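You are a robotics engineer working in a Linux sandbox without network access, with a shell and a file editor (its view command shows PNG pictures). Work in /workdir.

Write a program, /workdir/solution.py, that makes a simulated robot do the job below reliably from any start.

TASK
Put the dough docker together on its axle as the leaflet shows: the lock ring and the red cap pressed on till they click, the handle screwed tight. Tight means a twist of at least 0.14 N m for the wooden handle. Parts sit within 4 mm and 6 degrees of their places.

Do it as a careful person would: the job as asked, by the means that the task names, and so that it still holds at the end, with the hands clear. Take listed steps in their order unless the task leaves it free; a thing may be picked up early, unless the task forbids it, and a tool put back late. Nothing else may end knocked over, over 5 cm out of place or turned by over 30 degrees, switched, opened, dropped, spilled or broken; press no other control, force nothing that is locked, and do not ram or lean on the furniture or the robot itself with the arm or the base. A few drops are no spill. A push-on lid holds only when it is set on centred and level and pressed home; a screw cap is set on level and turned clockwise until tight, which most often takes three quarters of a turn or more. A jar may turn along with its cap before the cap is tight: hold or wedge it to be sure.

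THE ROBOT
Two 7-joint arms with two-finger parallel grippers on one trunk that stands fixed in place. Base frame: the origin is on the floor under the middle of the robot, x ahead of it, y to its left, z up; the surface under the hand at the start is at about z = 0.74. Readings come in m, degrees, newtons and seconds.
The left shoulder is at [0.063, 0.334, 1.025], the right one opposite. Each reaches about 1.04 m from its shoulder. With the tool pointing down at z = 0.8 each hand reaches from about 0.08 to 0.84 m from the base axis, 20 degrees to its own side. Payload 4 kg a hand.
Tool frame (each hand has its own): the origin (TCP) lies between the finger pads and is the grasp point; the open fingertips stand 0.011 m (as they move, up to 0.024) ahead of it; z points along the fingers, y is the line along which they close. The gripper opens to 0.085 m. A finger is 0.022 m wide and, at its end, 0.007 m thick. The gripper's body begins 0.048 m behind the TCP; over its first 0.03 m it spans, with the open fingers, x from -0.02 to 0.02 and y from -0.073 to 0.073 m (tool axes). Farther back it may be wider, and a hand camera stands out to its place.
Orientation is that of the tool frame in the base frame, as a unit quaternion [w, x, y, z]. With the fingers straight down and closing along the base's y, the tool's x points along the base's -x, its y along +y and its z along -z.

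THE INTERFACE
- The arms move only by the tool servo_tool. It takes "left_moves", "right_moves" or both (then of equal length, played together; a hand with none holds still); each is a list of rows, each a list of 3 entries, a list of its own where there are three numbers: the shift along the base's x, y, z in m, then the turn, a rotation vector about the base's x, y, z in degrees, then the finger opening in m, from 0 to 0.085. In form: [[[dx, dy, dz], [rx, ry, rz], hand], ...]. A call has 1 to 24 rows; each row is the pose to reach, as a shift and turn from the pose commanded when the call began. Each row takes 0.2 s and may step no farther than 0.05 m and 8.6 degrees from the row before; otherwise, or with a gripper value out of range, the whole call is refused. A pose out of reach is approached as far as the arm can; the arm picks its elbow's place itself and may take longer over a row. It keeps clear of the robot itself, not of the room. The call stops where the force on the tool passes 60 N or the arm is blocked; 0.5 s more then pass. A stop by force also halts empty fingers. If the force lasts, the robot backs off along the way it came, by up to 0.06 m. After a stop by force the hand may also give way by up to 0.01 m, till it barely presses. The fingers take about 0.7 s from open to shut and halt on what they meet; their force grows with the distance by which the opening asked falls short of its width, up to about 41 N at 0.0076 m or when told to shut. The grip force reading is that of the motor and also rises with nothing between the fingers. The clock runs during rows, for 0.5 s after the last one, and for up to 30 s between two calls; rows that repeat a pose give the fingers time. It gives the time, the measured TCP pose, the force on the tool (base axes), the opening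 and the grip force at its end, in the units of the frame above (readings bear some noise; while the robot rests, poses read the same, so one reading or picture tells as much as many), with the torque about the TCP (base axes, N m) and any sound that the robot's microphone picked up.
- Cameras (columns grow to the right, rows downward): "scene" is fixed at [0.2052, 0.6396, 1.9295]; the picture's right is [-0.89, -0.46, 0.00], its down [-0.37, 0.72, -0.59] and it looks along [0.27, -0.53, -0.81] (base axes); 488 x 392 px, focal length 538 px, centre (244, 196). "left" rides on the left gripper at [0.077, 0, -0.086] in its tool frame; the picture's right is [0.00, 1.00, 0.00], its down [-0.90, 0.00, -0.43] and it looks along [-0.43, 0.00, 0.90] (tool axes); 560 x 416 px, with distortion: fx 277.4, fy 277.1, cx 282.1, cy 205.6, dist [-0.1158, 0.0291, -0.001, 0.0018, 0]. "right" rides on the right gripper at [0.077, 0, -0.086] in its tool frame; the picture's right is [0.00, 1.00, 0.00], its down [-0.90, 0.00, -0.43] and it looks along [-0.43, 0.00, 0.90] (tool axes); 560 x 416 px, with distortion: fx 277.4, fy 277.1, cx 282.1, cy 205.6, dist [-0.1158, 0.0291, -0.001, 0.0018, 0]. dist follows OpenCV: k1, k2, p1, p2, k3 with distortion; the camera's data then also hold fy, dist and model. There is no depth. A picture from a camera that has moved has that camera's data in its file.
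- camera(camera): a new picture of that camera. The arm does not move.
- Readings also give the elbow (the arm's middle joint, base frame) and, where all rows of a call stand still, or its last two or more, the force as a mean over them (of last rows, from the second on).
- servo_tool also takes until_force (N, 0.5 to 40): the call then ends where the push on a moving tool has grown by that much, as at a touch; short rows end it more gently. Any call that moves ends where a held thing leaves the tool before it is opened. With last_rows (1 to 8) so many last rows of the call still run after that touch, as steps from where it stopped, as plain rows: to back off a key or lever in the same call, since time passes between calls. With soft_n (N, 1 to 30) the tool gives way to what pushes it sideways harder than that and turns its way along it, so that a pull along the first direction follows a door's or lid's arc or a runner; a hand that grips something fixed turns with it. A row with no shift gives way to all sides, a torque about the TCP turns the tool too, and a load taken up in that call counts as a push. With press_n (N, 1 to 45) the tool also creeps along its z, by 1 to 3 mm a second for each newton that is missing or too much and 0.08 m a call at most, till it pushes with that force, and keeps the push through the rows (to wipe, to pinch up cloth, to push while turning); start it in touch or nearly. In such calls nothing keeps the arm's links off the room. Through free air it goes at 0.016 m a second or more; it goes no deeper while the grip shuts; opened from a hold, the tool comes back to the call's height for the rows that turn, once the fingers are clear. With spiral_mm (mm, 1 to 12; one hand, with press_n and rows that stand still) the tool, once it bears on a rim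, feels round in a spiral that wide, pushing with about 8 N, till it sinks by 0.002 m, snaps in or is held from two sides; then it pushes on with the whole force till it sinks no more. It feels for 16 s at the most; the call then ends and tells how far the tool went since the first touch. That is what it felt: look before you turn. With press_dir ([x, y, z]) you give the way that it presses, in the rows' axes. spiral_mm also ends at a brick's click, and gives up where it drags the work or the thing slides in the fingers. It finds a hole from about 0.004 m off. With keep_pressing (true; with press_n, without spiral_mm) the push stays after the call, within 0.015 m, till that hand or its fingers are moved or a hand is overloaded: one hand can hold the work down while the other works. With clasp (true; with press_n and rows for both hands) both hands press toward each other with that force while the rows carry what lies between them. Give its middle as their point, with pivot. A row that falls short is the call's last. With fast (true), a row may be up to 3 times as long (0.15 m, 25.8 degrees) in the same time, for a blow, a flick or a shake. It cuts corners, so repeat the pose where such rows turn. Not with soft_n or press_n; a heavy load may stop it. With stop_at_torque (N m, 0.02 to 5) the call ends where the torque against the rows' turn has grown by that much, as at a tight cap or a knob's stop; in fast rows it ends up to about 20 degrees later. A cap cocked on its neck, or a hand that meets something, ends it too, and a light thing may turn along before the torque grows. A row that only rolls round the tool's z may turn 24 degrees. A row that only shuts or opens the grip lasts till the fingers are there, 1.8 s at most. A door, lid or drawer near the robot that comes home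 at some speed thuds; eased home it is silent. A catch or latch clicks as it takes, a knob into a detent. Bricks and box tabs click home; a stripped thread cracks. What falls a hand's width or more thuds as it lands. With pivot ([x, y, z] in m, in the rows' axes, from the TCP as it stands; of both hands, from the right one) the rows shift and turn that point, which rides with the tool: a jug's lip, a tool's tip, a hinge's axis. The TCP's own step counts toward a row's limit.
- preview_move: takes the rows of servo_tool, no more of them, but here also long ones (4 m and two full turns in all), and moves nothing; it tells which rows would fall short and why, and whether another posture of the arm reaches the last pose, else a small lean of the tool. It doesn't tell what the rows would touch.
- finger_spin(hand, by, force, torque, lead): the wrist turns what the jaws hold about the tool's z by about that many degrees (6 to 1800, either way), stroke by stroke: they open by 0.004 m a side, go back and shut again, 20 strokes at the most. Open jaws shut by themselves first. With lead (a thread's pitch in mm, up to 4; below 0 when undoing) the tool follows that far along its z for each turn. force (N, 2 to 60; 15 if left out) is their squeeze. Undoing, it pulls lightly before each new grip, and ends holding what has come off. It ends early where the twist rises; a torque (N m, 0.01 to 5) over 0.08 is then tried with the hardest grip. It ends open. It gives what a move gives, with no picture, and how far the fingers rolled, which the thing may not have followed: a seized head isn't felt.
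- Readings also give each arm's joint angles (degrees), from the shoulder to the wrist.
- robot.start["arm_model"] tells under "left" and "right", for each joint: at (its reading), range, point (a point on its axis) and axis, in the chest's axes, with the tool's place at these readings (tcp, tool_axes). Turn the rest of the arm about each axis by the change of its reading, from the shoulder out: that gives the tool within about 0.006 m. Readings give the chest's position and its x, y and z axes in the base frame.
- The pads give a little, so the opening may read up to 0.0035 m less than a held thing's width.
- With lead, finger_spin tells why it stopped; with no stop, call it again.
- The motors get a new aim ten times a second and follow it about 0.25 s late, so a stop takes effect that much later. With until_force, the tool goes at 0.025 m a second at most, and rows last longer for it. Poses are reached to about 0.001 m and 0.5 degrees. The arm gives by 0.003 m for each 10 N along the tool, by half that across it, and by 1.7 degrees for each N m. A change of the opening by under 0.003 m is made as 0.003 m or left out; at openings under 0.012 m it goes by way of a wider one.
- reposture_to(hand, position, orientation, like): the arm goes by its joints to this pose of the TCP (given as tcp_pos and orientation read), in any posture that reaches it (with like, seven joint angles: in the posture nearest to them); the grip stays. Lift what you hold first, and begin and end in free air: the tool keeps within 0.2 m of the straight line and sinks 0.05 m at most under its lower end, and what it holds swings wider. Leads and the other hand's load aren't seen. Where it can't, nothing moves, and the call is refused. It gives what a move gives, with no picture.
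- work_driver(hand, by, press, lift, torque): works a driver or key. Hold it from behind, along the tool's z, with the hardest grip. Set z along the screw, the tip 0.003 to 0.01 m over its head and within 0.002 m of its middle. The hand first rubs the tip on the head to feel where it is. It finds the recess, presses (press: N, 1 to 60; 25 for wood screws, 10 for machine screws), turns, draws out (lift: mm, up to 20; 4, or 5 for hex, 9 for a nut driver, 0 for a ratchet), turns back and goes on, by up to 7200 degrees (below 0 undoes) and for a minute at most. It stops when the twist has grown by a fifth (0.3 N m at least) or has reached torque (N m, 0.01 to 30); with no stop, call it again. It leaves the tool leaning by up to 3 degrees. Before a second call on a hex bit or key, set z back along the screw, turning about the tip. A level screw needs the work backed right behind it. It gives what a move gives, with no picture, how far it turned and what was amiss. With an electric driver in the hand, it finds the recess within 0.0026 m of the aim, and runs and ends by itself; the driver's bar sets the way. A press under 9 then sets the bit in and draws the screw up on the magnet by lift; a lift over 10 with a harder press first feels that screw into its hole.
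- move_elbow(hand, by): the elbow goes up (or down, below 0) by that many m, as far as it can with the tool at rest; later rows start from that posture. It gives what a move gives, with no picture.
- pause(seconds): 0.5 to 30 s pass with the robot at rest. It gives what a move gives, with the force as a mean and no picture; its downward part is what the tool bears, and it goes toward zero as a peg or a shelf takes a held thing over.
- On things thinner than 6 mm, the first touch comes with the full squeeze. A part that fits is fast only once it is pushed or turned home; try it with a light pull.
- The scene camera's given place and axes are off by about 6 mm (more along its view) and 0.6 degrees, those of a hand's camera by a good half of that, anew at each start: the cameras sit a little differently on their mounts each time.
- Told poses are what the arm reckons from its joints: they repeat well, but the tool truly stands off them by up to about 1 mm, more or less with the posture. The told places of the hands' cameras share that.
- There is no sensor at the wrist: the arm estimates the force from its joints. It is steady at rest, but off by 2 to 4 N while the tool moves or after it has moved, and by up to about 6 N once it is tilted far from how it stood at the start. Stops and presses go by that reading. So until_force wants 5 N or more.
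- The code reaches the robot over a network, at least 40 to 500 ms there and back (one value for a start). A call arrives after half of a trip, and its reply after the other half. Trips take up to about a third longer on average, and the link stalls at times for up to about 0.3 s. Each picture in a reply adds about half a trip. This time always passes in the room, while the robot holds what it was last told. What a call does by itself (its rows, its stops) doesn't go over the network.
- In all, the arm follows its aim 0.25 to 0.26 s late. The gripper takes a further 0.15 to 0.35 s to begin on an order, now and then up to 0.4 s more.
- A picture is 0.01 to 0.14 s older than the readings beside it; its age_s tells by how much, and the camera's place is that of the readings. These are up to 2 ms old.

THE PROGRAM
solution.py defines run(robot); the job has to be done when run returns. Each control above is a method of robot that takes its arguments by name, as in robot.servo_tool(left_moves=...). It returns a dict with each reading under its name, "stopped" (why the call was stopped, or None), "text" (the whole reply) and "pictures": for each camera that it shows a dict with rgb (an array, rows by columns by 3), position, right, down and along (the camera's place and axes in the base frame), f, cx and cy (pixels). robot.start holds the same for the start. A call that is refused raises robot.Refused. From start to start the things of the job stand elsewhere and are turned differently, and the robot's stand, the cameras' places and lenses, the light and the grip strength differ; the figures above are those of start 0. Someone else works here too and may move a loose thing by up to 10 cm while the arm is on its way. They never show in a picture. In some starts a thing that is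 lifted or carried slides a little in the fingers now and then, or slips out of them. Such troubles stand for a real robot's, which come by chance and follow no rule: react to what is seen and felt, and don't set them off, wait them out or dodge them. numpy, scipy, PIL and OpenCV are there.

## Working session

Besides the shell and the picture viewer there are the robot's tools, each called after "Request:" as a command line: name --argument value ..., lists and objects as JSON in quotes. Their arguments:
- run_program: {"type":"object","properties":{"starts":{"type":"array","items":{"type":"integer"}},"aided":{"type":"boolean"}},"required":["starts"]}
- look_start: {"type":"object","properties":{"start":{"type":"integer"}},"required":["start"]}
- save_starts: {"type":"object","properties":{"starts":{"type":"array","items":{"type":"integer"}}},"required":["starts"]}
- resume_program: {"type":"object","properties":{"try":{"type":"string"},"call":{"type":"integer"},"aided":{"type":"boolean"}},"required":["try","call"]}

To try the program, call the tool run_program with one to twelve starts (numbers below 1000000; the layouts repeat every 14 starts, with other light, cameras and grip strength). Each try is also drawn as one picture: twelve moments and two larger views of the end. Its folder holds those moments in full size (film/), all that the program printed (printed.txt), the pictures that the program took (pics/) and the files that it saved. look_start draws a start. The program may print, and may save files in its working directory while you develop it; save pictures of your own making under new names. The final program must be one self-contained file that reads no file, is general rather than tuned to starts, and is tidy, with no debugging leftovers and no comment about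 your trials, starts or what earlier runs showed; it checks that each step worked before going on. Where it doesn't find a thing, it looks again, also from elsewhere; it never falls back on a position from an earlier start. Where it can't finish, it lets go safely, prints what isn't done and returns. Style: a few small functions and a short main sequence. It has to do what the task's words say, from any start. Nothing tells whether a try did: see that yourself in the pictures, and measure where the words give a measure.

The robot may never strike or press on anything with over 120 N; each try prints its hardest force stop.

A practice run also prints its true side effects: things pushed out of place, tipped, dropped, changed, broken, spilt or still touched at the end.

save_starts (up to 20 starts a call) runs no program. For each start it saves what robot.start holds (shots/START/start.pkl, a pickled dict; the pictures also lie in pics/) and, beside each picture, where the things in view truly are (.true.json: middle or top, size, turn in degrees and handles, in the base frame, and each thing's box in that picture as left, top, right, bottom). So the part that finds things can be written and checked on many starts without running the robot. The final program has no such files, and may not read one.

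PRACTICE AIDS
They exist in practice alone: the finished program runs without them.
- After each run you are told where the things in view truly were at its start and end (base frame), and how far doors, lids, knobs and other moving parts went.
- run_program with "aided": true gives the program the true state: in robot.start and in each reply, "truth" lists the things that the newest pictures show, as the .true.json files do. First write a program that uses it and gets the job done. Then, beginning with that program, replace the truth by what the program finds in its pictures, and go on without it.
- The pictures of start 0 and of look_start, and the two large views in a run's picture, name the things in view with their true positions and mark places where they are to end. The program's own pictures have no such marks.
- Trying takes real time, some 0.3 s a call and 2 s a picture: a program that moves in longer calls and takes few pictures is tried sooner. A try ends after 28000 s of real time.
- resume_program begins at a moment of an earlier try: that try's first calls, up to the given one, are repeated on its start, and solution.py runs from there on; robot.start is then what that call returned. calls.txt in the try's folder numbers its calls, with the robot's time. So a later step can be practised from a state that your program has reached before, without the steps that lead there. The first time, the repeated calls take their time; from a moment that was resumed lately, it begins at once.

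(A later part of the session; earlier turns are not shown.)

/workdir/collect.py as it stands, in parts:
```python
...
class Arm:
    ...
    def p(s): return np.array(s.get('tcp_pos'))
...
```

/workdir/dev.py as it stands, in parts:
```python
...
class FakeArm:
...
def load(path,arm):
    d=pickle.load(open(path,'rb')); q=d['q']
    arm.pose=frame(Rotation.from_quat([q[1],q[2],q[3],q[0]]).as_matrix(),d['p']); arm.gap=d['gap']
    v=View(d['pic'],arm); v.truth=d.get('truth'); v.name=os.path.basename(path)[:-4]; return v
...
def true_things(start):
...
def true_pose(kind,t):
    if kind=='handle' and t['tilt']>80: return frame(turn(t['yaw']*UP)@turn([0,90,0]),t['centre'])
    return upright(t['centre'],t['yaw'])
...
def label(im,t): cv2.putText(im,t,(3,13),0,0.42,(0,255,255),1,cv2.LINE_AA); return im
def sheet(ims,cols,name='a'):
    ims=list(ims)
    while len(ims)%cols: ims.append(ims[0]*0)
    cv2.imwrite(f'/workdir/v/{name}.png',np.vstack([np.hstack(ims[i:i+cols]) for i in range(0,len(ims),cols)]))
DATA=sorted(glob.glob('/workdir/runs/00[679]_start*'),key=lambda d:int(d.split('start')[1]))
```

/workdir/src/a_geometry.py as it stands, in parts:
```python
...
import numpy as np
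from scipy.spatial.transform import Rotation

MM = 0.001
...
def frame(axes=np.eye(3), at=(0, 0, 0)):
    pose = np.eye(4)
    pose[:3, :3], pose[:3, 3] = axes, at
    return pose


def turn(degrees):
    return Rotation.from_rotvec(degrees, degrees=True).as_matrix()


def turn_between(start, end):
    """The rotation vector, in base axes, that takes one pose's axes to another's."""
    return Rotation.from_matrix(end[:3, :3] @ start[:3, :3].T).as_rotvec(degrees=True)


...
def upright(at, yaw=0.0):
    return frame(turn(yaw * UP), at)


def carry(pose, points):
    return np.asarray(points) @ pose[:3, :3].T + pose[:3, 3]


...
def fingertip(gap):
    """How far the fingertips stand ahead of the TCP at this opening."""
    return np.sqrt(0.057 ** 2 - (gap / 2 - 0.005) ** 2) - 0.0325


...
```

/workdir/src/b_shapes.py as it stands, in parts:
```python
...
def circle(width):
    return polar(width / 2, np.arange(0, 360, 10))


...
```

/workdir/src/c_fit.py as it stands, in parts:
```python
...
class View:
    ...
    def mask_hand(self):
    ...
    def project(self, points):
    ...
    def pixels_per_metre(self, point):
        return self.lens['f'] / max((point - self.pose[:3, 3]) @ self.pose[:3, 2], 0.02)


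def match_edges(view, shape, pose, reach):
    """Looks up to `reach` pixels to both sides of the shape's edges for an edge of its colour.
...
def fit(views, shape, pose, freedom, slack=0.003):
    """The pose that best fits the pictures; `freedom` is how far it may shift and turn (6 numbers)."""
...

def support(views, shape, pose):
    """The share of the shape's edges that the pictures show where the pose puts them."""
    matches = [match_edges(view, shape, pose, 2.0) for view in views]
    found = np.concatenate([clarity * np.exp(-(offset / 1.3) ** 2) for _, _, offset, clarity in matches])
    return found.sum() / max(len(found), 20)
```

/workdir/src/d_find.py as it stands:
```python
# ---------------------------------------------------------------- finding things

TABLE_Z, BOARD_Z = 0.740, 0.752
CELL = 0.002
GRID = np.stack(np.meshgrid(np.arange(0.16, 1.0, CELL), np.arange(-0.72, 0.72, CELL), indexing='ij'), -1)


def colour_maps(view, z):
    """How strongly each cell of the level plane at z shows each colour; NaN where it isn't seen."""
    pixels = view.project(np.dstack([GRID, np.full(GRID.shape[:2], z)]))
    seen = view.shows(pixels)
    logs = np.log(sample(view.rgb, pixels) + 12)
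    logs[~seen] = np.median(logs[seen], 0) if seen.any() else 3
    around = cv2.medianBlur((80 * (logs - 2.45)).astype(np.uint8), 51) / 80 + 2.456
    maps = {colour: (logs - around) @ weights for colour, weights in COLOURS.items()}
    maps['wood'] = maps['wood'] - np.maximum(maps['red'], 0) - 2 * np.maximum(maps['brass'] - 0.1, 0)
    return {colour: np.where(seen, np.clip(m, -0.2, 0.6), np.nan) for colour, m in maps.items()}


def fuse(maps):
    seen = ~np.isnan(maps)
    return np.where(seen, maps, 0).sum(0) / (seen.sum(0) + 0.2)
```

View /workdir/v/a.png

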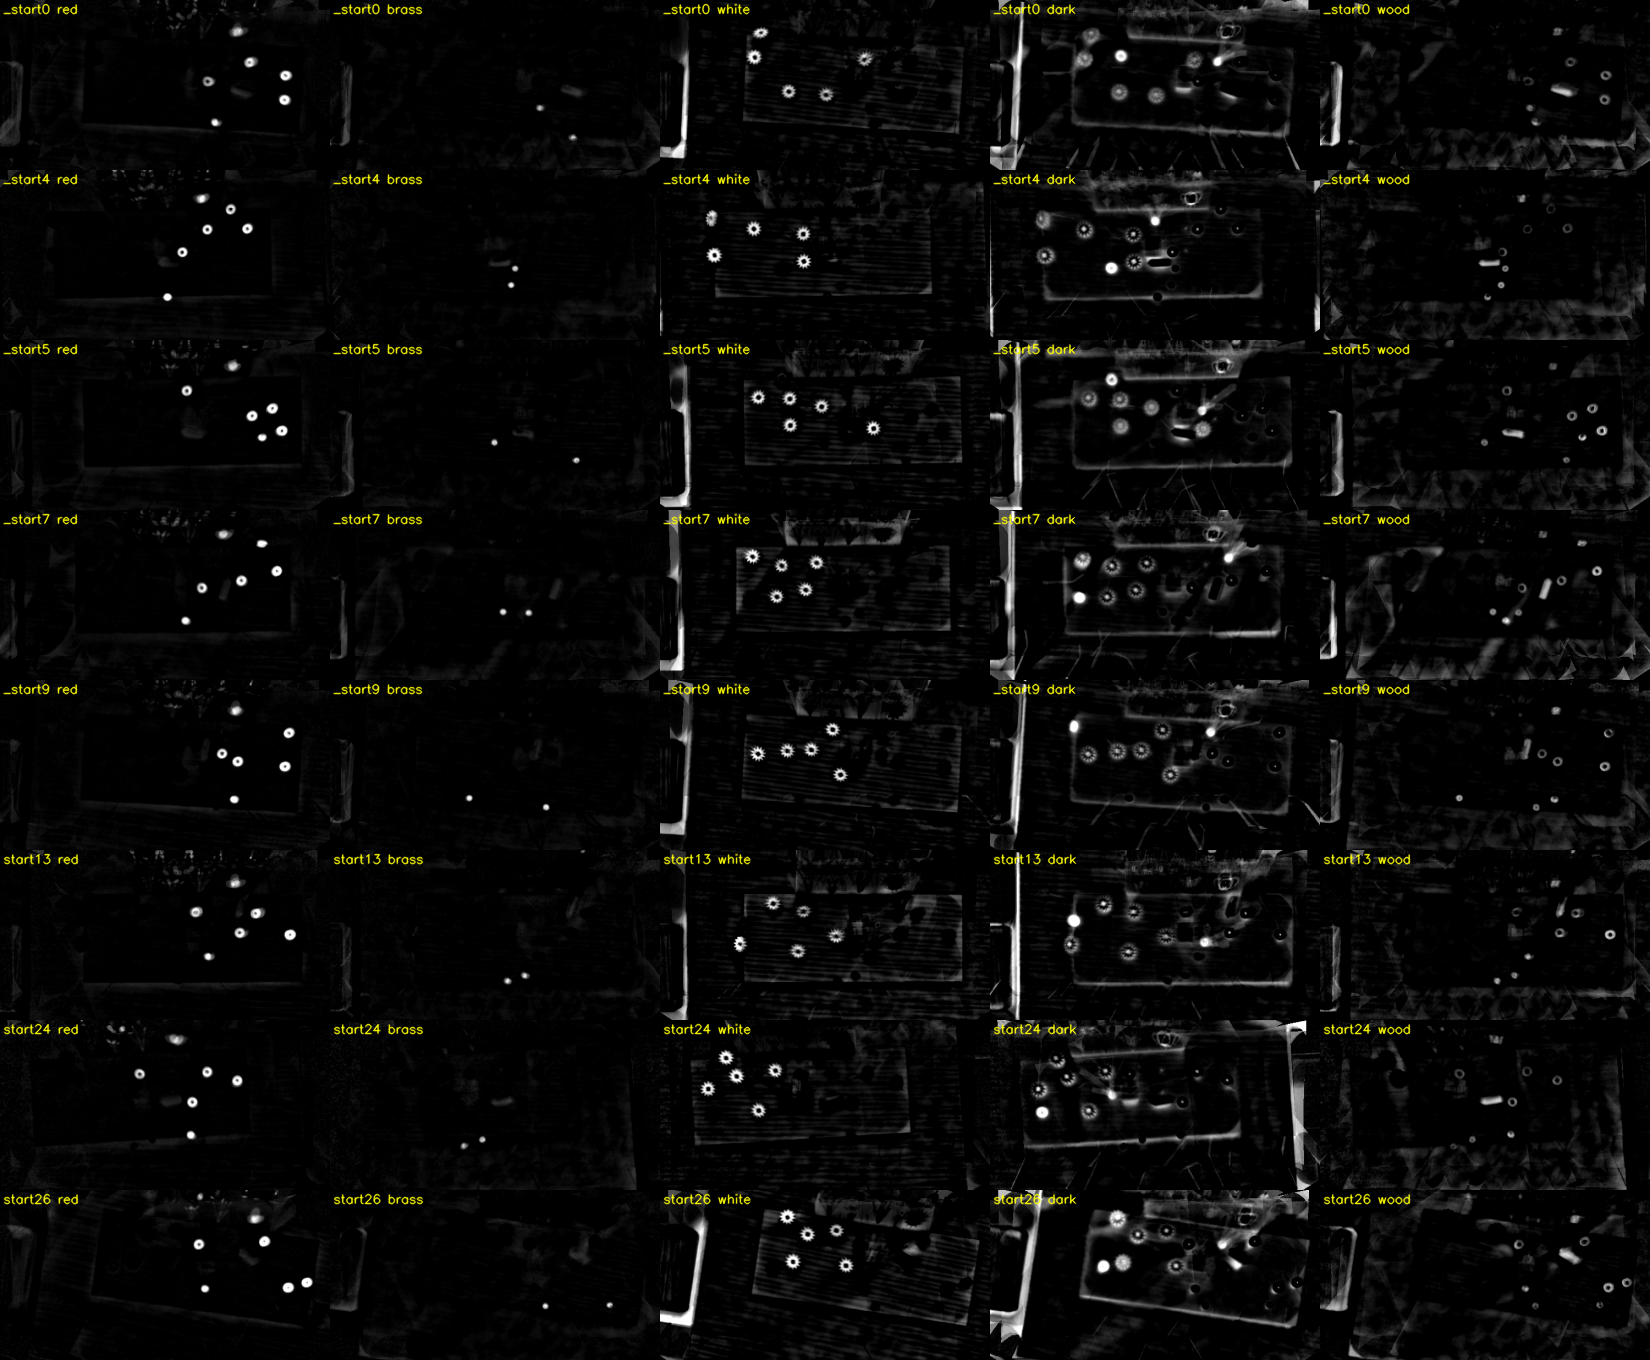

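```bash
cd /workdir; sed -i 's/^from scipy.spatial.transform import Rotation/from scipy.optimize import least_squares\nfrom scipy.spatial.transform import Rotation/' src/a_geometry.py; cat >> src/d_find.py <<'E'
def spots(strength, radius, least):
    """The middles of the round patches of about this radius in a colour map, the clearest first."""
    cells = round(radius / CELL)
    distance = np.hypot(*np.mgrid[-cells - 6:cells + 7, -cells - 6:cells + 7])
    disc, rim = distance <= cells, (distance > cells + 2) & (distance <= cells + 6)
    score = cv2.GaussianBlur(cv2.filter2D(strength, -1, disc / disc.sum() - rim / rim.sum()), (0, 0), 1.5)
    peaks = (score >= cv2.dilate(score, np.ones((cells | 1,) * 2))) & (score > least)
    return GRID[peaks][np.argsort(-score[peaks])]


FLAT = (0.01, 0.01, 0.0001, 0.01, 0.01, 20)
FREE = (0.01, 0.01, 0.005, 15, 15, 15)


def spin_to_fit(views, kind, pose):
    """The pose turned about its own z so that its square and its spikes match best."""
    if kind in ('collar', 'cap'):
        return pose
    turned = [pose @ upright((0, 0, 0), yaw) for yaw in np.arange(0, 90, 6 if kind == 'wheel' else 15)]
    return max(turned, key=lambda p: support(views, SHAPES[kind], p, 0.002))


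def settle(views, kind, pose, freedom, slack=0.004):
    """The fitted pose near a rough one whose turn about its own z isn't known, and its support."""
    for _ in range(2):
        pose = fit(views, SHAPES[kind], spin_to_fit(views[:3], kind, pose), freedom, slack)
    return pose, support(views, SHAPES[kind], pose)


def calibrate(views):
    """Finds how each camera really sits on its hand, from flat parts seen from many sides."""
    marks, sightings = [], []
    for view in views:
        maps = colour_maps(view, BOARD_Z + 0.008)
        for kind in ('wheel', 'spacer'):
            shape = SHAPES[kind]
            for at in spots(fuse(maps[shape.colour][None]), 0.8 * shape.radius, 0.15):
                pose, quality = settle([view], kind, upright((*at, BOARD_Z + shape.height / 2)), FLAT)
                if quality < 0.7:
                    continue
                same = [i for i, mark in enumerate(marks) if np.linalg.norm(mark - pose[:3, 3]) < 0.028]
                if not same:
                    marks.append(pose[:3, 3])
                sightings.append((view, same[0] if same else len(marks) - 1, view.project(pose[:3, 3])))
    arms = list({view.arm.name: view.arm for view in views}.values())
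    marks, spread = np.array(marks), np.tile([0.005] * 3 + [0.5] * 3, len(arms))

    def misses(unknowns):
        errors, shifts = unknowns[:len(spread)], unknowns[len(spread):].reshape(-1, 2) * MM
        for arm, error in zip(arms, (errors * spread).reshape(-1, 6)):
            arm.mount_error = frame(turn(error[3:]), error[:3])
        places = marks + np.c_[shifts, np.zeros(len(marks))]
        return np.r_[np.ravel([view.project(places[i]) - pixel for view, i, pixel in sightings]), 0.3 * errors]

    best = least_squares(misses, np.zeros(len(spread) + 2 * len(marks)), loss='soft_l1', f_scale=0.3, diff_step=None)
    left_over = np.median(np.abs(misses(best.x)))
    for view in views:
        view.mask_hand()
    return len(sightings), left_over


E
python3 - <<'E'
s=open('/workdir/src/c_fit.py').read()
s=s[:s.index('def support')]+'''def support(views, shape, pose, slack=0.0):
    """The share of the shape's edges that the pictures show where the pose puts them."""
    found = []
    for view in views:
        near = max(1.3, slack * view.pixels_per_metre(pose[:3, 3]))
        _, _, offset, clarity = match_edges(view, shape, pose, 1.5 * near)
        found.extend(clarity * np.exp(-(offset / near) ** 2))
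    return sum(found) / max(len(found), 20)


'''
open('/workdir/src/c_fit.py','w').write(s)
E
cat > t3.py <<'E'
from dev import *
out={}; ims=[]
for d in DATA:
    st=int(d.split('start')[1]); arms={h:FakeArm(h) for h in('left','right')}
    V=[load(f'{d}/sv_{h}{i}.pkl',arms[h]) for h in arms for i in range(5)]
    t0=time.time(); n=calibrate(V); dt=time.time()-t0
    print(st,n[0],round(n[1],2),round(dt,1),end=' ')
    for h,a in arms.items():
        print(h[0],(a.mount_error[:3,3]*1000).round(1),turn_between(np.eye(4),a.mount_error).round(2),end=' ')
        E=[]
        for k,t in true_things(st):
            if k in('wheel','spacer') and t['tilt']==0:
                vs=[v for v in V if v.arm is a]; p0=true_pose(k,t); p=fit(vs,SHAPES[k],p0,FLAT)
                if support(vs,SHAPES[k],p)>0.6: E.append(p[:2,3]-p0[:2,3])
        print('err',(np.mean(E,0)*1000).round(1),end=' ')
        v=[v for v in V if v.arm is a][2]
        for sg in (-1,1):
            P=np.array([[0.011,sg*v.gap/2,fingertip(v.gap)],[0.011,sg*(v.gap/2+0.007),fingertip(v.gap)],[-0.011,sg*v.gap/2,fingertip(v.gap)]])
            uv=v.project(carry(v.tool,P)); o=uv[0]-[10,8]; k=4
            im=cv2.warpAffine(v.lens['rgb'][...,::-1].copy(),np.array([[k,0,-k*o[0]-sg*30+30],[0,k,-k*o[1]]]),(140,150),flags=cv2.INTER_CUBIC)
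            for q in uv: cv2.circle(im,tuple(np.rint((q-o)*k+[30-sg*30,0]).astype(int)),2,(0,255,0),-1)
            ims.append(label(im,f'{st}{h[0]}'))
    print(); out[d]={h:a.mount_error for h,a in arms.items()}
pickle.dump(out,open('cal.pkl','wb')); sheet(ims,12)
E
python3 t3.py
```

```text
0 48 0.12 4.0 l [-4.4 -4.5  6.5] [-0.07  0.    0.1 ] err [-0.  1.] r [ 6.  -1.6  0.8] [ 0.29 -0.59 -0.34] err [-0.2  0.6] 
2 41 0.1 3.3 l [1.6 3.9 2.6] [ 0.12  0.31 -0.33] err [-0.3  0.5] r [ 3.5  0.2 -4.1] [-0.17 -0.2  -0.47] err [-0.2  0.5] 
3 53 0.13 3.7 l [-1.3 -1.8 -1.8] [-0.2  -0.05  0.04] err [ 0.5 -0.1] r [5.2 0.7 4.6] [ 0.23 -0.22  0.18] err [ 0.7 -0.1] 
4 55 0.09 3.9 l [-0.2  3.6  0.2] [ 0.07  0.09 -0.13] err [-0.   0.4] r [ 0.9  2.1 -3.6] [ 0.09 -0.12  0.15] err [-0.1  0.5] 
5 66 0.12 4.5 l [ 2.9 -2.2 -0.5] [-0.28  0.11 -0.12] err [0.3 0.5] r [4.1 0.5 2.4] [ 0.08 -0.18  0.53] err [0.1 0.7] 
6 47 0.09 4.2 l [-1.1 -1.8  0.2] [ 0.16 -0.18 -0.1 ] err [-1.2  0.1] r [ 6.6  1.6 -0.1] [ 0.35  0.12 -0.25] err [-1.  0.] 
7 59 0.1 4.5 l [-2.6 -1.4 -3.5] [ 0.21 -0.1   0.16] err [-1.2  0.1] r [ 1.6  3.5 -2.5] [0.16 0.15 0.24] err [-0.9  0.2] 
8 49 0.16 4.1 l [-0.5  2.2  2.6] [-0.05 -0.19  0.41] err [-0.9 -0.1] r [4.3 1.2 7.5] [ 0.13 -0.41 -0.18] err [-1.  -0.6] 
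9 61 0.16 4.1 l [ 3.1  3.1 -2.1] [ 0.29 -0.36  0.15] err [-0.4 -0.7] r [-0.   4.8  3.5] [0.18 0.11 0.19] err [-0.6  0.2] 
11 58 0.15 4.4 l [0.4 0.4 7.4] [-0.02 -0.2  -0.07] err [-1.3 -0.5] r [3.3 3.3 1.8] [-0.23  0.59 -0.2 ] err [-1.4 -0.3] 
13 61 0.08 4.7 l [ 0.7 -2.3  9.7] [-0.16 -0.02 -0.26] err [ 0.5 -0.5] r [ 2.5 -0.2  4. ] [ 0.11  0.14 -0.08] err [ 0.4 -0.6] 
24 55 0.14 3.9 l [-1.  -1.4 -1.6] [ 0.22  0.02 -0.22] err [-0.3  0.3] r [ 1.9  2.9 -1.1] [ 0.21 -0.04  0.04] err [0.  0.4] 
26 59 0.14 4.9 l [ 1.3 -0.5  2.6] [ 0.27 -0.19  0.24] err [-0.5  0.7] r [ 2.1  1.  -0.4] [-0.22 -0.16 -0.01] err [-0.5  0.4] 
```

View /workdir/v/a.png

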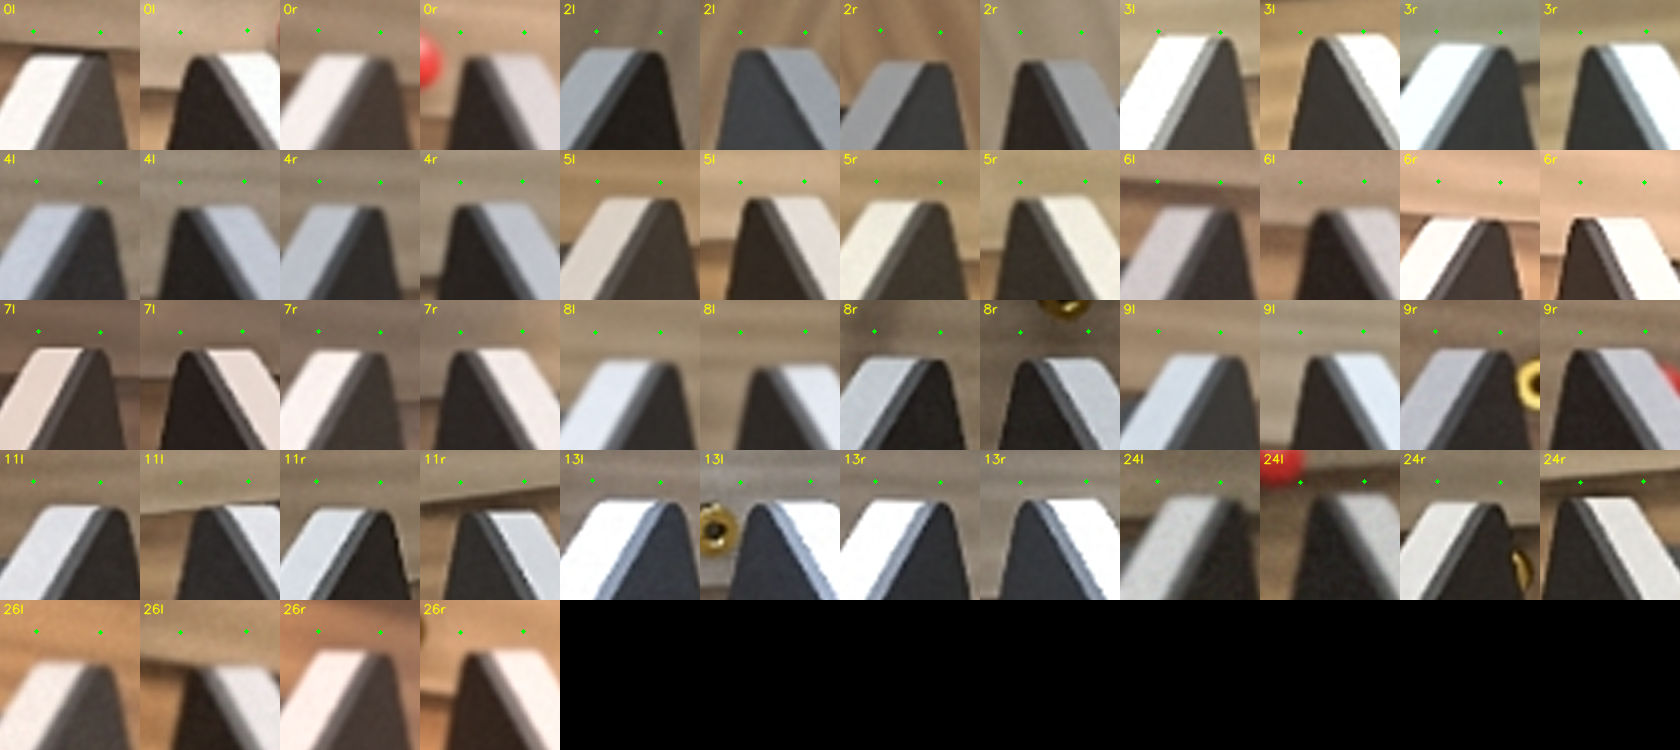

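```bash
cd /workdir && ls && cat src/a_geometry.py src/b_shapes.py
```

```text
cal.pkl
collect.py
dev.py
handpic.py
kin.py
lib0.py
lib1.py
mont.py
pics
runs
shots
solution.py
src
start0
t1.py
t2.py
t3.py
tab.py
up.py
v
"""Puts the dough docker together on its axle, in the order of its leaflet.

Poses are 4x4 matrices in the base frame, lengths are in m, angles in degrees.
A part's frame lies in its middle, with z along its bore, upward when it is mounted.
"""
import itertools

import cv2
import numpy as np
from scipy.optimize import least_squares
from scipy.spatial.transform import Rotation

MM = 0.001
UP = np.array([0.0, 0.0, 1.0])


# ---------------------------------------------------------------- geometry

def frame(axes=np.eye(3), at=(0, 0, 0)):
    pose = np.eye(4)
    pose[:3, :3], pose[:3, 3] = axes, at
    return pose


def turn(degrees):
    return Rotation.from_rotvec(degrees, degrees=True).as_matrix()


def turn_between(start, end):
    """The rotation vector, in base axes, that takes one pose's axes to another's."""
    return Rotation.from_matrix(end[:3, :3] @ start[:3, :3].T).as_rotvec(degrees=True)


def nudged(pose, shift=(0, 0, 0), rotation=(0, 0, 0)):
    return frame(turn(rotation) @ pose[:3, :3], pose[:3, 3] + shift)


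def upright(at, yaw=0.0):
    return frame(turn(yaw * UP), at)


def carry(pose, points):
    return np.asarray(points) @ pose[:3, :3].T + pose[:3, 3]


def unit(vectors):
    return vectors / (np.linalg.norm(vectors, axis=-1, keepdims=True) + 1e-12)


def heading(azimuth):
    return np.array([np.cos(np.radians(azimuth)), np.sin(np.radians(azimuth)), 0.0])


def bearing(vector):
    return np.degrees(np.arctan2(vector[1], vector[0]))


def wrap(angle, period=360):
    return (angle + period / 2) % period - period / 2


def lean(pose):
    """The angle between a pose's z and the vertical."""
    return np.degrees(np.arccos(np.clip(pose[2, 2], -1, 1)))


def apart(a, b):
    """The level distance between two poses."""
    return np.linalg.norm(a[:2, 3] - b[:2, 3])


def tool_axes(azimuth, tilt):
    """Fingers down and tilted toward the azimuth, with the camera on that side."""
    return turn(azimuth * UP) @ turn([0, -tilt, 0]) @ np.diag([1.0, -1.0, -1.0])


# ---------------------------------------------------------------- the hand

def fingertip(gap):
    """How far the fingertips stand ahead of the TCP at this opening."""
    return np.sqrt(0.057 ** 2 - (gap / 2 - 0.005) ** 2) - 0.0325


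def hand_boxes(gap):
    """Boxes (low corner, high corner) in the tool frame: six of the fingers, then the rest."""
    half, tip = gap / 2, fingertip(gap)
    finger = [((-0.011, half, tip - 0.038), (0.011, half + 0.007, tip)),
              ((-0.008, half, tip - 0.045), (0.008, half + 0.012, tip - 0.006)),
              ((-0.019, half, -0.090), (0.019, half + 0.033, tip - 0.043))]
    other = [((x0, -y1, z0), (x1, -y0, z1)) for (x0, y0, z0), (x1, y1, z1) in finger]
    return np.array(finger + other + [
        ((-0.020, -0.040, -0.100), (0.020, 0.040, -0.048)),
        ((-0.010, -0.072, -0.090), (0.010, 0.072, -0.060)),
        ((-0.038, -0.038, -0.310), (0.038, 0.038, -0.100)),
        ((-0.055, -0.016, -0.120), (-0.028, 0.016, -0.082)),
        ((0.040, -0.016, -0.122), (0.100, 0.016, -0.082)),
        ((0.035, -0.047, -0.170), (0.084, 0.047, -0.138))])


def box_points(box, spacing):
    """A grid of points on the faces of a box."""
    sides = [np.linspace(a, b, 2 + int((b - a) / spacing)) for a, b in zip(*box)]
    grid = np.stack(np.meshgrid(*sides), -1).reshape(-1, 3)
    return grid[((grid == box[0]) | (grid == box[1])).any(1)]


# ---------------------------------------------------------------- the parts

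def polar(radii, angles):
    return np.stack([radii * np.cos(np.radians(angles)), radii * np.sin(np.radians(angles))], -1)


def circle(width):
    return polar(width / 2, np.arange(0, 360, 10))


def square(width, rounding=0.0):
    corners = np.repeat(np.arange(45, 360, 90), 4 if rounding else 1)
    arcs = corners + np.tile([-45, -15, 15, 45] if rounding else [0], 4)
    return polar((width / 2 - rounding) * np.sqrt(2), corners) + polar(rounding, arcs)


def star(width, root):
    angles = (np.arange(0, 360, 30)[:, None] + [-11.5, -1.5, 1.5, 11.5]).ravel()
    return polar(np.tile([root, width, width, root], 12) / 2, angles)


def polygon_edges(polygon, outward, low, high):
    """Points along a prism's edges: place, direction, and the normals of the two faces there."""
    sides = np.roll(polygon, -1, 0) - polygon
    along = np.c_[unit(sides), np.zeros(len(sides))]
    normals = outward * np.cross(along, UP)
    for i, (corner, side) in enumerate(zip(polygon, sides)):
        count = max(1, round(np.linalg.norm(side) / 1.5))
        for share, (z, face) in itertools.product((np.arange(count) + 0.5) / count, ((low, -UP), (high, UP))):
            yield np.r_[corner + share * side, z], along[i], normals[i], face
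        if outward > 0 and np.cross(along[i - 1], along[i])[2] > 0:
            for z in np.arange(low + 1, high, 2.0):
                yield np.r_[corner, z], UP, normals[i - 1], normals[i]


def radius_table(polygon):
    """A polygon's distance from its middle, for each degree from -180 on."""
    if polygon is None:
        return np.zeros(361)
    rim = np.linspace(polygon, np.roll(polygon, -1, 0), 60, endpoint=False).reshape(-1, 2)
    return np.interp(np.arange(-180, 181), bearing(rim.T), np.hypot(*rim.T), period=360)


class Shape:
    """A stack of prisms, each (outline, bore, low, high) in mm, and the colour it is told by."""

    def __init__(self, colour, *prisms, by_face=False):
        self.colour, self.by_face = colour, by_face
        edges = [edge for outline, bore, low, high in prisms
                 for polygon, outward in ((outline, 1), (bore, -1)) if polygon is not None
                 for edge in polygon_edges(polygon, outward, low, high)]
        self.points, self.along, self.side, self.face = np.array(edges).transpose(1, 0, 2)
        self.points = self.points * MM
        self.solids = [(radius_table(outline) * MM, radius_table(bore) * MM, low * MM, high * MM)
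                       for outline, bore, low, high in prisms]
        self.radius = np.hypot(*self.points.T[:2]).max()
        self.height = np.ptp(self.points[:, 2])

    def contains(self, points):
        x, y, z = np.moveaxis(points, -1, 0)
        radius, angle = np.hypot(x, y), np.rint(bearing((x, y)) + 180).astype(int)
        return np.any([(z > low) & (z < high) & (radius < outer[angle]) & (radius >= inner[angle])
                       for outer, inner, low, high in self.solids], 0)

    def edges_from(self, eye):
        """The points of the silhouette (or of the nearer end's rim), their direction and their outward way."""
        sight = unit(eye - self.points)
        side_seen, face_seen = (sight * self.side).sum(1) > 0, (sight * self.face).sum(1) > 0
        if self.by_face:
            keep = face_seen & (self.face[:, 2] != 0)
            return self.points[keep], self.along[keep], self.side[keep]
        keep = np.flatnonzero(side_seen != face_seen)
        outward = unit(self.side + self.face)[keep]
        steps = np.geomspace(0.001, self.height + 2 * self.radius, 16)
        rays = (self.points[keep] + 0.0002 * outward)[:, None] + sight[keep, None] * np.r_[steps, -steps][:, None]
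        free = ~self.contains(rays).any(1)
        return self.points[keep[free]], self.along[keep[free]], outward[free]


SHAPES = {
    'collar': Shape('brass', (circle(20), circle(9), -4, 4)),
    'core': Shape('dark', (circle(31), None, -52.5, -47.5), (square(16), None, -47.5, 52.5)),
    'wheel': Shape('white', (star(56, 35), square(17), -5, 5), by_face=True),
    'spacer': Shape('red', (circle(32), square(17), -5, 5)),
    'lock ring': Shape('dark', (circle(39), square(17), -4.5, 4.5)),
    'handle': Shape('wood', (square(24, 4), None, -38.5, 31.5), (circle(8), None, 31.5, 38.5)),
    'cap': Shape('red', (circle(22), None, -8.5, 3.5), (circle(17), None, 3.5, 6.5), (circle(9), None, 6.5, 8.5)),
}
```

```bash
cd /workdir && cat src/c_fit.py src/d_find.py
```

```text
# ---------------------------------------------------------------- fitting shapes to pictures

# How the logarithms of red, green and blue change from the wood around to a thing of each colour.
COLOURS = {'red': (1.0, -1.4, 0.4), 'brass': (-0.5, 1.4, -0.9), 'white': (-0.3, 0.0, 0.9),
           'dark': (-1.6, 0.0, 1.1), 'wood': (1.8, 0.0, -1.5), 'steel': (-1.8, 0.0, 1.8)}


def sample(image, pixels):
    return cv2.remap(image, pixels.astype(np.float32), None, cv2.INTER_LINEAR, borderMode=cv2.BORDER_REPLICATE)


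class View:
    """A picture of a hand's camera, and the part of it that the hand itself doesn't hide."""

    def __init__(self, picture, arm):
        self.arm, self.lens, self.tool, self.gap = arm, picture, arm.pose, arm.gap
        self.rgb = cv2.GaussianBlur(picture['rgb'].astype(np.float32), (0, 0), 0.6)
        axes = np.transpose([picture['right'], picture['down'], picture['along']])
        self.told = frame(Rotation.from_matrix(axes).as_matrix(), picture['position'])
        self.mask_hand()

    @property
    def pose(self):
        return self.told @ self.arm.mount_error

    def mask_hand(self):
        self.clear = np.zeros(self.rgb.shape[:2], np.uint8)
        self.clear[3:-3, 3:-3] = 1
        boxes = [np.maximum(box_points(box, 0.01), (-1, -1, -0.06)) for box in hand_boxes(self.gap)[:7]]
        for a, b in ((0, 1), (3, 4), (2, 2), (5, 5), (6, 6)):
            pixels = self.project(carry(self.tool, np.r_[boxes[a], boxes[b]]))
            cv2.fillConvexPoly(self.clear, cv2.convexHull(np.rint(pixels).astype(np.int32)), 0)
        self.clear = cv2.erode(self.clear, np.ones((5, 5), np.uint8))

    def project(self, points):
        pose, lens = self.pose, self.lens
        local = (points - pose[:3, 3]) @ pose[:3, :3]
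        x, y = np.moveaxis(np.clip(local[..., :2] / np.maximum(local[..., 2:], 1e-3), -2, 2), -1, 0)
        k1, k2, p1, p2, k3 = lens['dist']
        r2 = x * x + y * y
        gain = 1 + r2 * (k1 + r2 * (k2 + r2 * k3))
        return np.stack([lens['cx'] + lens['f'] * (x * gain + 2 * p1 * x * y + p2 * (r2 + 2 * x * x)),
                         lens['cy'] + lens['fy'] * (y * gain + 2 * p2 * x * y + p1 * (r2 + 2 * y * y))], -1)

    def shows(self, pixels):
        columns, rows = np.moveaxis(np.clip(pixels, 0, np.array(self.clear.shape[::-1]) - 1).astype(int), -1, 0)
        return self.clear[rows, columns] > 0

    def pixels_per_metre(self, point):
        return self.lens['f'] / max((point - self.pose[:3, 3]) @ self.pose[:3, 2], 0.02)


def match_edges(view, shape, pose, reach):
    """Looks up to `reach` pixels to both sides of the shape's edges for an edge of its colour.

    Gives the edge points, how their pixels cross the edge as they move, how far off the
    found edges lie (pixels) and how clear they are (0 to 1)."""
    points, along, outward = shape.edges_from(carry(np.linalg.inv(pose), view.pose[:3, 3]))
    points, along, outward = carry(pose, points), along @ pose[:3, :3].T, outward @ pose[:3, :3].T
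    pixels = view.project(points)
    seen = view.shows(pixels)
    if not seen.any():
        return np.zeros((0, 3)), np.zeros((0, 3)), np.zeros(0), np.zeros(0)
    points, along, outward, pixels = points[seen], along[seen], outward[seen], pixels[seen]
    motion = (view.project(points[:, None] + 1e-4 * np.eye(3)) - pixels[:, None]) / 1e-4
    normal = unit(np.einsum('ni,nij->nj', along, motion))[:, ::-1] * (1, -1)
    normal *= np.sign(np.einsum('ni,nij,nj->n', outward, motion, normal))[:, None]
    steps = np.arange(-np.ceil(2 * reach) - 4, np.ceil(2 * reach) + 5) / 2
    profile = sample(view.rgb, pixels[:, None] + steps[:, None] * normal[:, None])
    slope = np.linalg.norm(profile[:, 2:] - profile[:, :-2], axis=2)[:, 2:-2]
    tint = np.log(profile + 12) @ COLOURS[shape.colour]
    clarity = np.clip((tint[:, :-6] - tint[:, 6:]) / 0.3, 0, 1)[:, 1:-1]
    before, here, after = slope[:, :-2], slope[:, 1:-1], slope[:, 2:]
    merit = (here >= np.maximum(before, after)) * np.sqrt(here) * clarity * np.exp(-(steps[4:-4] / reach) ** 2)
    best = np.arange(len(points)), merit.argmax(1)
    finer = 0.25 * (after - before)[best] / np.maximum((2 * here - before - after)[best], 1e-3)
    offset = steps[4:-4][best[1]] + np.clip(finer, -0.25, 0.25)
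    return points, np.einsum('nij,nj->ni', motion, normal), offset, clarity[best] * (merit[best] > 0)


def edge_terms(view, shape, pose, slack):
    """Weighted equations for the shift and turn of a shape that is off by about `slack`."""
    scale = view.pixels_per_metre(pose[:3, 3])
    reach = max(1.5, slack * scale)
    points, crossing, offset, clarity = match_edges(view, shape, pose, reach)
    weight = np.sqrt(clarity / (1 + (offset / (0.4 * reach)) ** 2) * min(1, 0.0015 * scale / 3))
    terms = np.c_[crossing, np.cross(points - pose[:3, 3], crossing) * np.pi / 180]
    return terms * weight[:, None], offset * weight


def fit(views, shape, pose, freedom, slack=0.003):
    """The pose that best fits the pictures; `freedom` is how far it may shift and turn (6 numbers)."""
    guess, stiffness = pose, np.diag(1 / np.square(freedom))
    for share in (1, 1, 0.6, 0.6, 0.3, 0.3, 0, 0):
        terms, offsets = map(np.concatenate, zip(*(edge_terms(v, shape, pose, slack * share) for v in views)))
        moved = np.r_[pose[:3, 3] - guess[:3, 3], turn_between(guess, pose)]
        step = np.linalg.solve(terms.T @ terms + stiffness, terms.T @ offsets - stiffness @ moved)
        pose = nudged(pose, step[:3], step[3:])
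    return pose


def support(views, shape, pose, slack=0.0):
    """The share of the shape's edges that the pictures show where the pose puts them."""
    found = []
    for view in views:
        near = max(1.3, slack * view.pixels_per_metre(pose[:3, 3]))
        _, _, offset, clarity = match_edges(view, shape, pose, 1.5 * near)
        found.extend(clarity * np.exp(-(offset / near) ** 2))
    return sum(found) / max(len(found), 20)


# ---------------------------------------------------------------- finding things

TABLE_Z, BOARD_Z = 0.740, 0.752
CELL = 0.002
GRID = np.stack(np.meshgrid(np.arange(0.16, 1.0, CELL), np.arange(-0.72, 0.72, CELL), indexing='ij'), -1)


def colour_maps(view, z):
    """How strongly each cell of the level plane at z shows each colour; NaN where it isn't seen."""
    pixels = view.project(np.dstack([GRID, np.full(GRID.shape[:2], z)]))
    seen = view.shows(pixels)
    logs = np.log(sample(view.rgb, pixels) + 12)
    logs[~seen] = np.median(logs[seen], 0) if seen.any() else 3
    around = cv2.medianBlur((80 * (logs - 2.45)).astype(np.uint8), 51) / 80 + 2.456
    maps = {colour: (logs - around) @ weights for colour, weights in COLOURS.items()}
    maps['wood'] = maps['wood'] - np.maximum(maps['red'], 0) - 2 * np.maximum(maps['brass'] - 0.1, 0)
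    return {colour: np.where(seen, np.clip(m, -0.2, 0.6), np.nan) for colour, m in maps.items()}


def fuse(maps):
    seen = ~np.isnan(maps)
    return np.where(seen, maps, 0).sum(0) / (seen.sum(0) + 0.2)


def spots(strength, radius, least):
    """The middles of the round patches of about this radius in a colour map, the clearest first."""
    cells = round(radius / CELL)
    distance = np.hypot(*np.mgrid[-cells - 6:cells + 7, -cells - 6:cells + 7])
    disc, rim = distance <= cells, (distance > cells + 2) & (distance <= cells + 6)
    score = cv2.GaussianBlur(cv2.filter2D(strength, -1, disc / disc.sum() - rim / rim.sum()), (0, 0), 1.5)
    peaks = (score >= cv2.dilate(score, np.ones((cells | 1,) * 2))) & (score > least)
    return GRID[peaks][np.argsort(-score[peaks])]


FLAT = (0.01, 0.01, 0.0001, 0.01, 0.01, 20)
FREE = (0.01, 0.01, 0.005, 15, 15, 15)


def spin_to_fit(views, kind, pose):
    """The pose turned about its own z so that its square and its spikes match best."""
    if kind in ('collar', 'cap'):
        return pose
    turned = [pose @ upright((0, 0, 0), yaw) for yaw in np.arange(0, 90, 6 if kind == 'wheel' else 15)]
    return max(turned, key=lambda p: support(views, SHAPES[kind], p, 0.002))


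def settle(views, kind, pose, freedom, slack=0.004):
    """The fitted pose near a rough one whose turn about its own z isn't known, and its support."""
    for _ in range(2):
        pose = fit(views, SHAPES[kind], spin_to_fit(views[:3], kind, pose), freedom, slack)
    return pose, support(views, SHAPES[kind], pose)


def calibrate(views):
    """Finds how each camera really sits on its hand, from flat parts seen from many sides."""
    marks, sightings = [], []
    for view in views:
        maps = colour_maps(view, BOARD_Z + 0.008)
        for kind in ('wheel', 'spacer'):
            shape = SHAPES[kind]
            for at in spots(fuse(maps[shape.colour][None]), 0.8 * shape.radius, 0.15):
                pose, quality = settle([view], kind, upright((*at, BOARD_Z + shape.height / 2)), FLAT)
                if quality < 0.7:
                    continue
                same = [i for i, mark in enumerate(marks) if np.linalg.norm(mark - pose[:3, 3]) < 0.028]
                if not same:
                    marks.append(pose[:3, 3])
                sightings.append((view, same[0] if same else len(marks) - 1, view.project(pose[:3, 3])))
    arms = list({view.arm.name: view.arm for view in views}.values())
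    marks, spread = np.array(marks), np.tile([0.005] * 3 + [0.5] * 3, len(arms))

    def misses(unknowns):
        errors, shifts = unknowns[:len(spread)], unknowns[len(spread):].reshape(-1, 2) * MM
        for arm, error in zip(arms, (errors * spread).reshape(-1, 6)):
            arm.mount_error = frame(turn(error[3:]), error[:3])
        places = marks + np.c_[shifts, np.zeros(len(marks))]
        return np.r_[np.ravel([view.project(places[i]) - pixel for view, i, pixel in sightings]), 0.3 * errors]

    best = least_squares(misses, np.zeros(len(spread) + 2 * len(marks)), loss='soft_l1', f_scale=0.3, diff_step=None)
    left_over = np.median(np.abs(misses(best.x)))
    for view in views:
        view.mask_hand()
    return len(sightings), left_over
```

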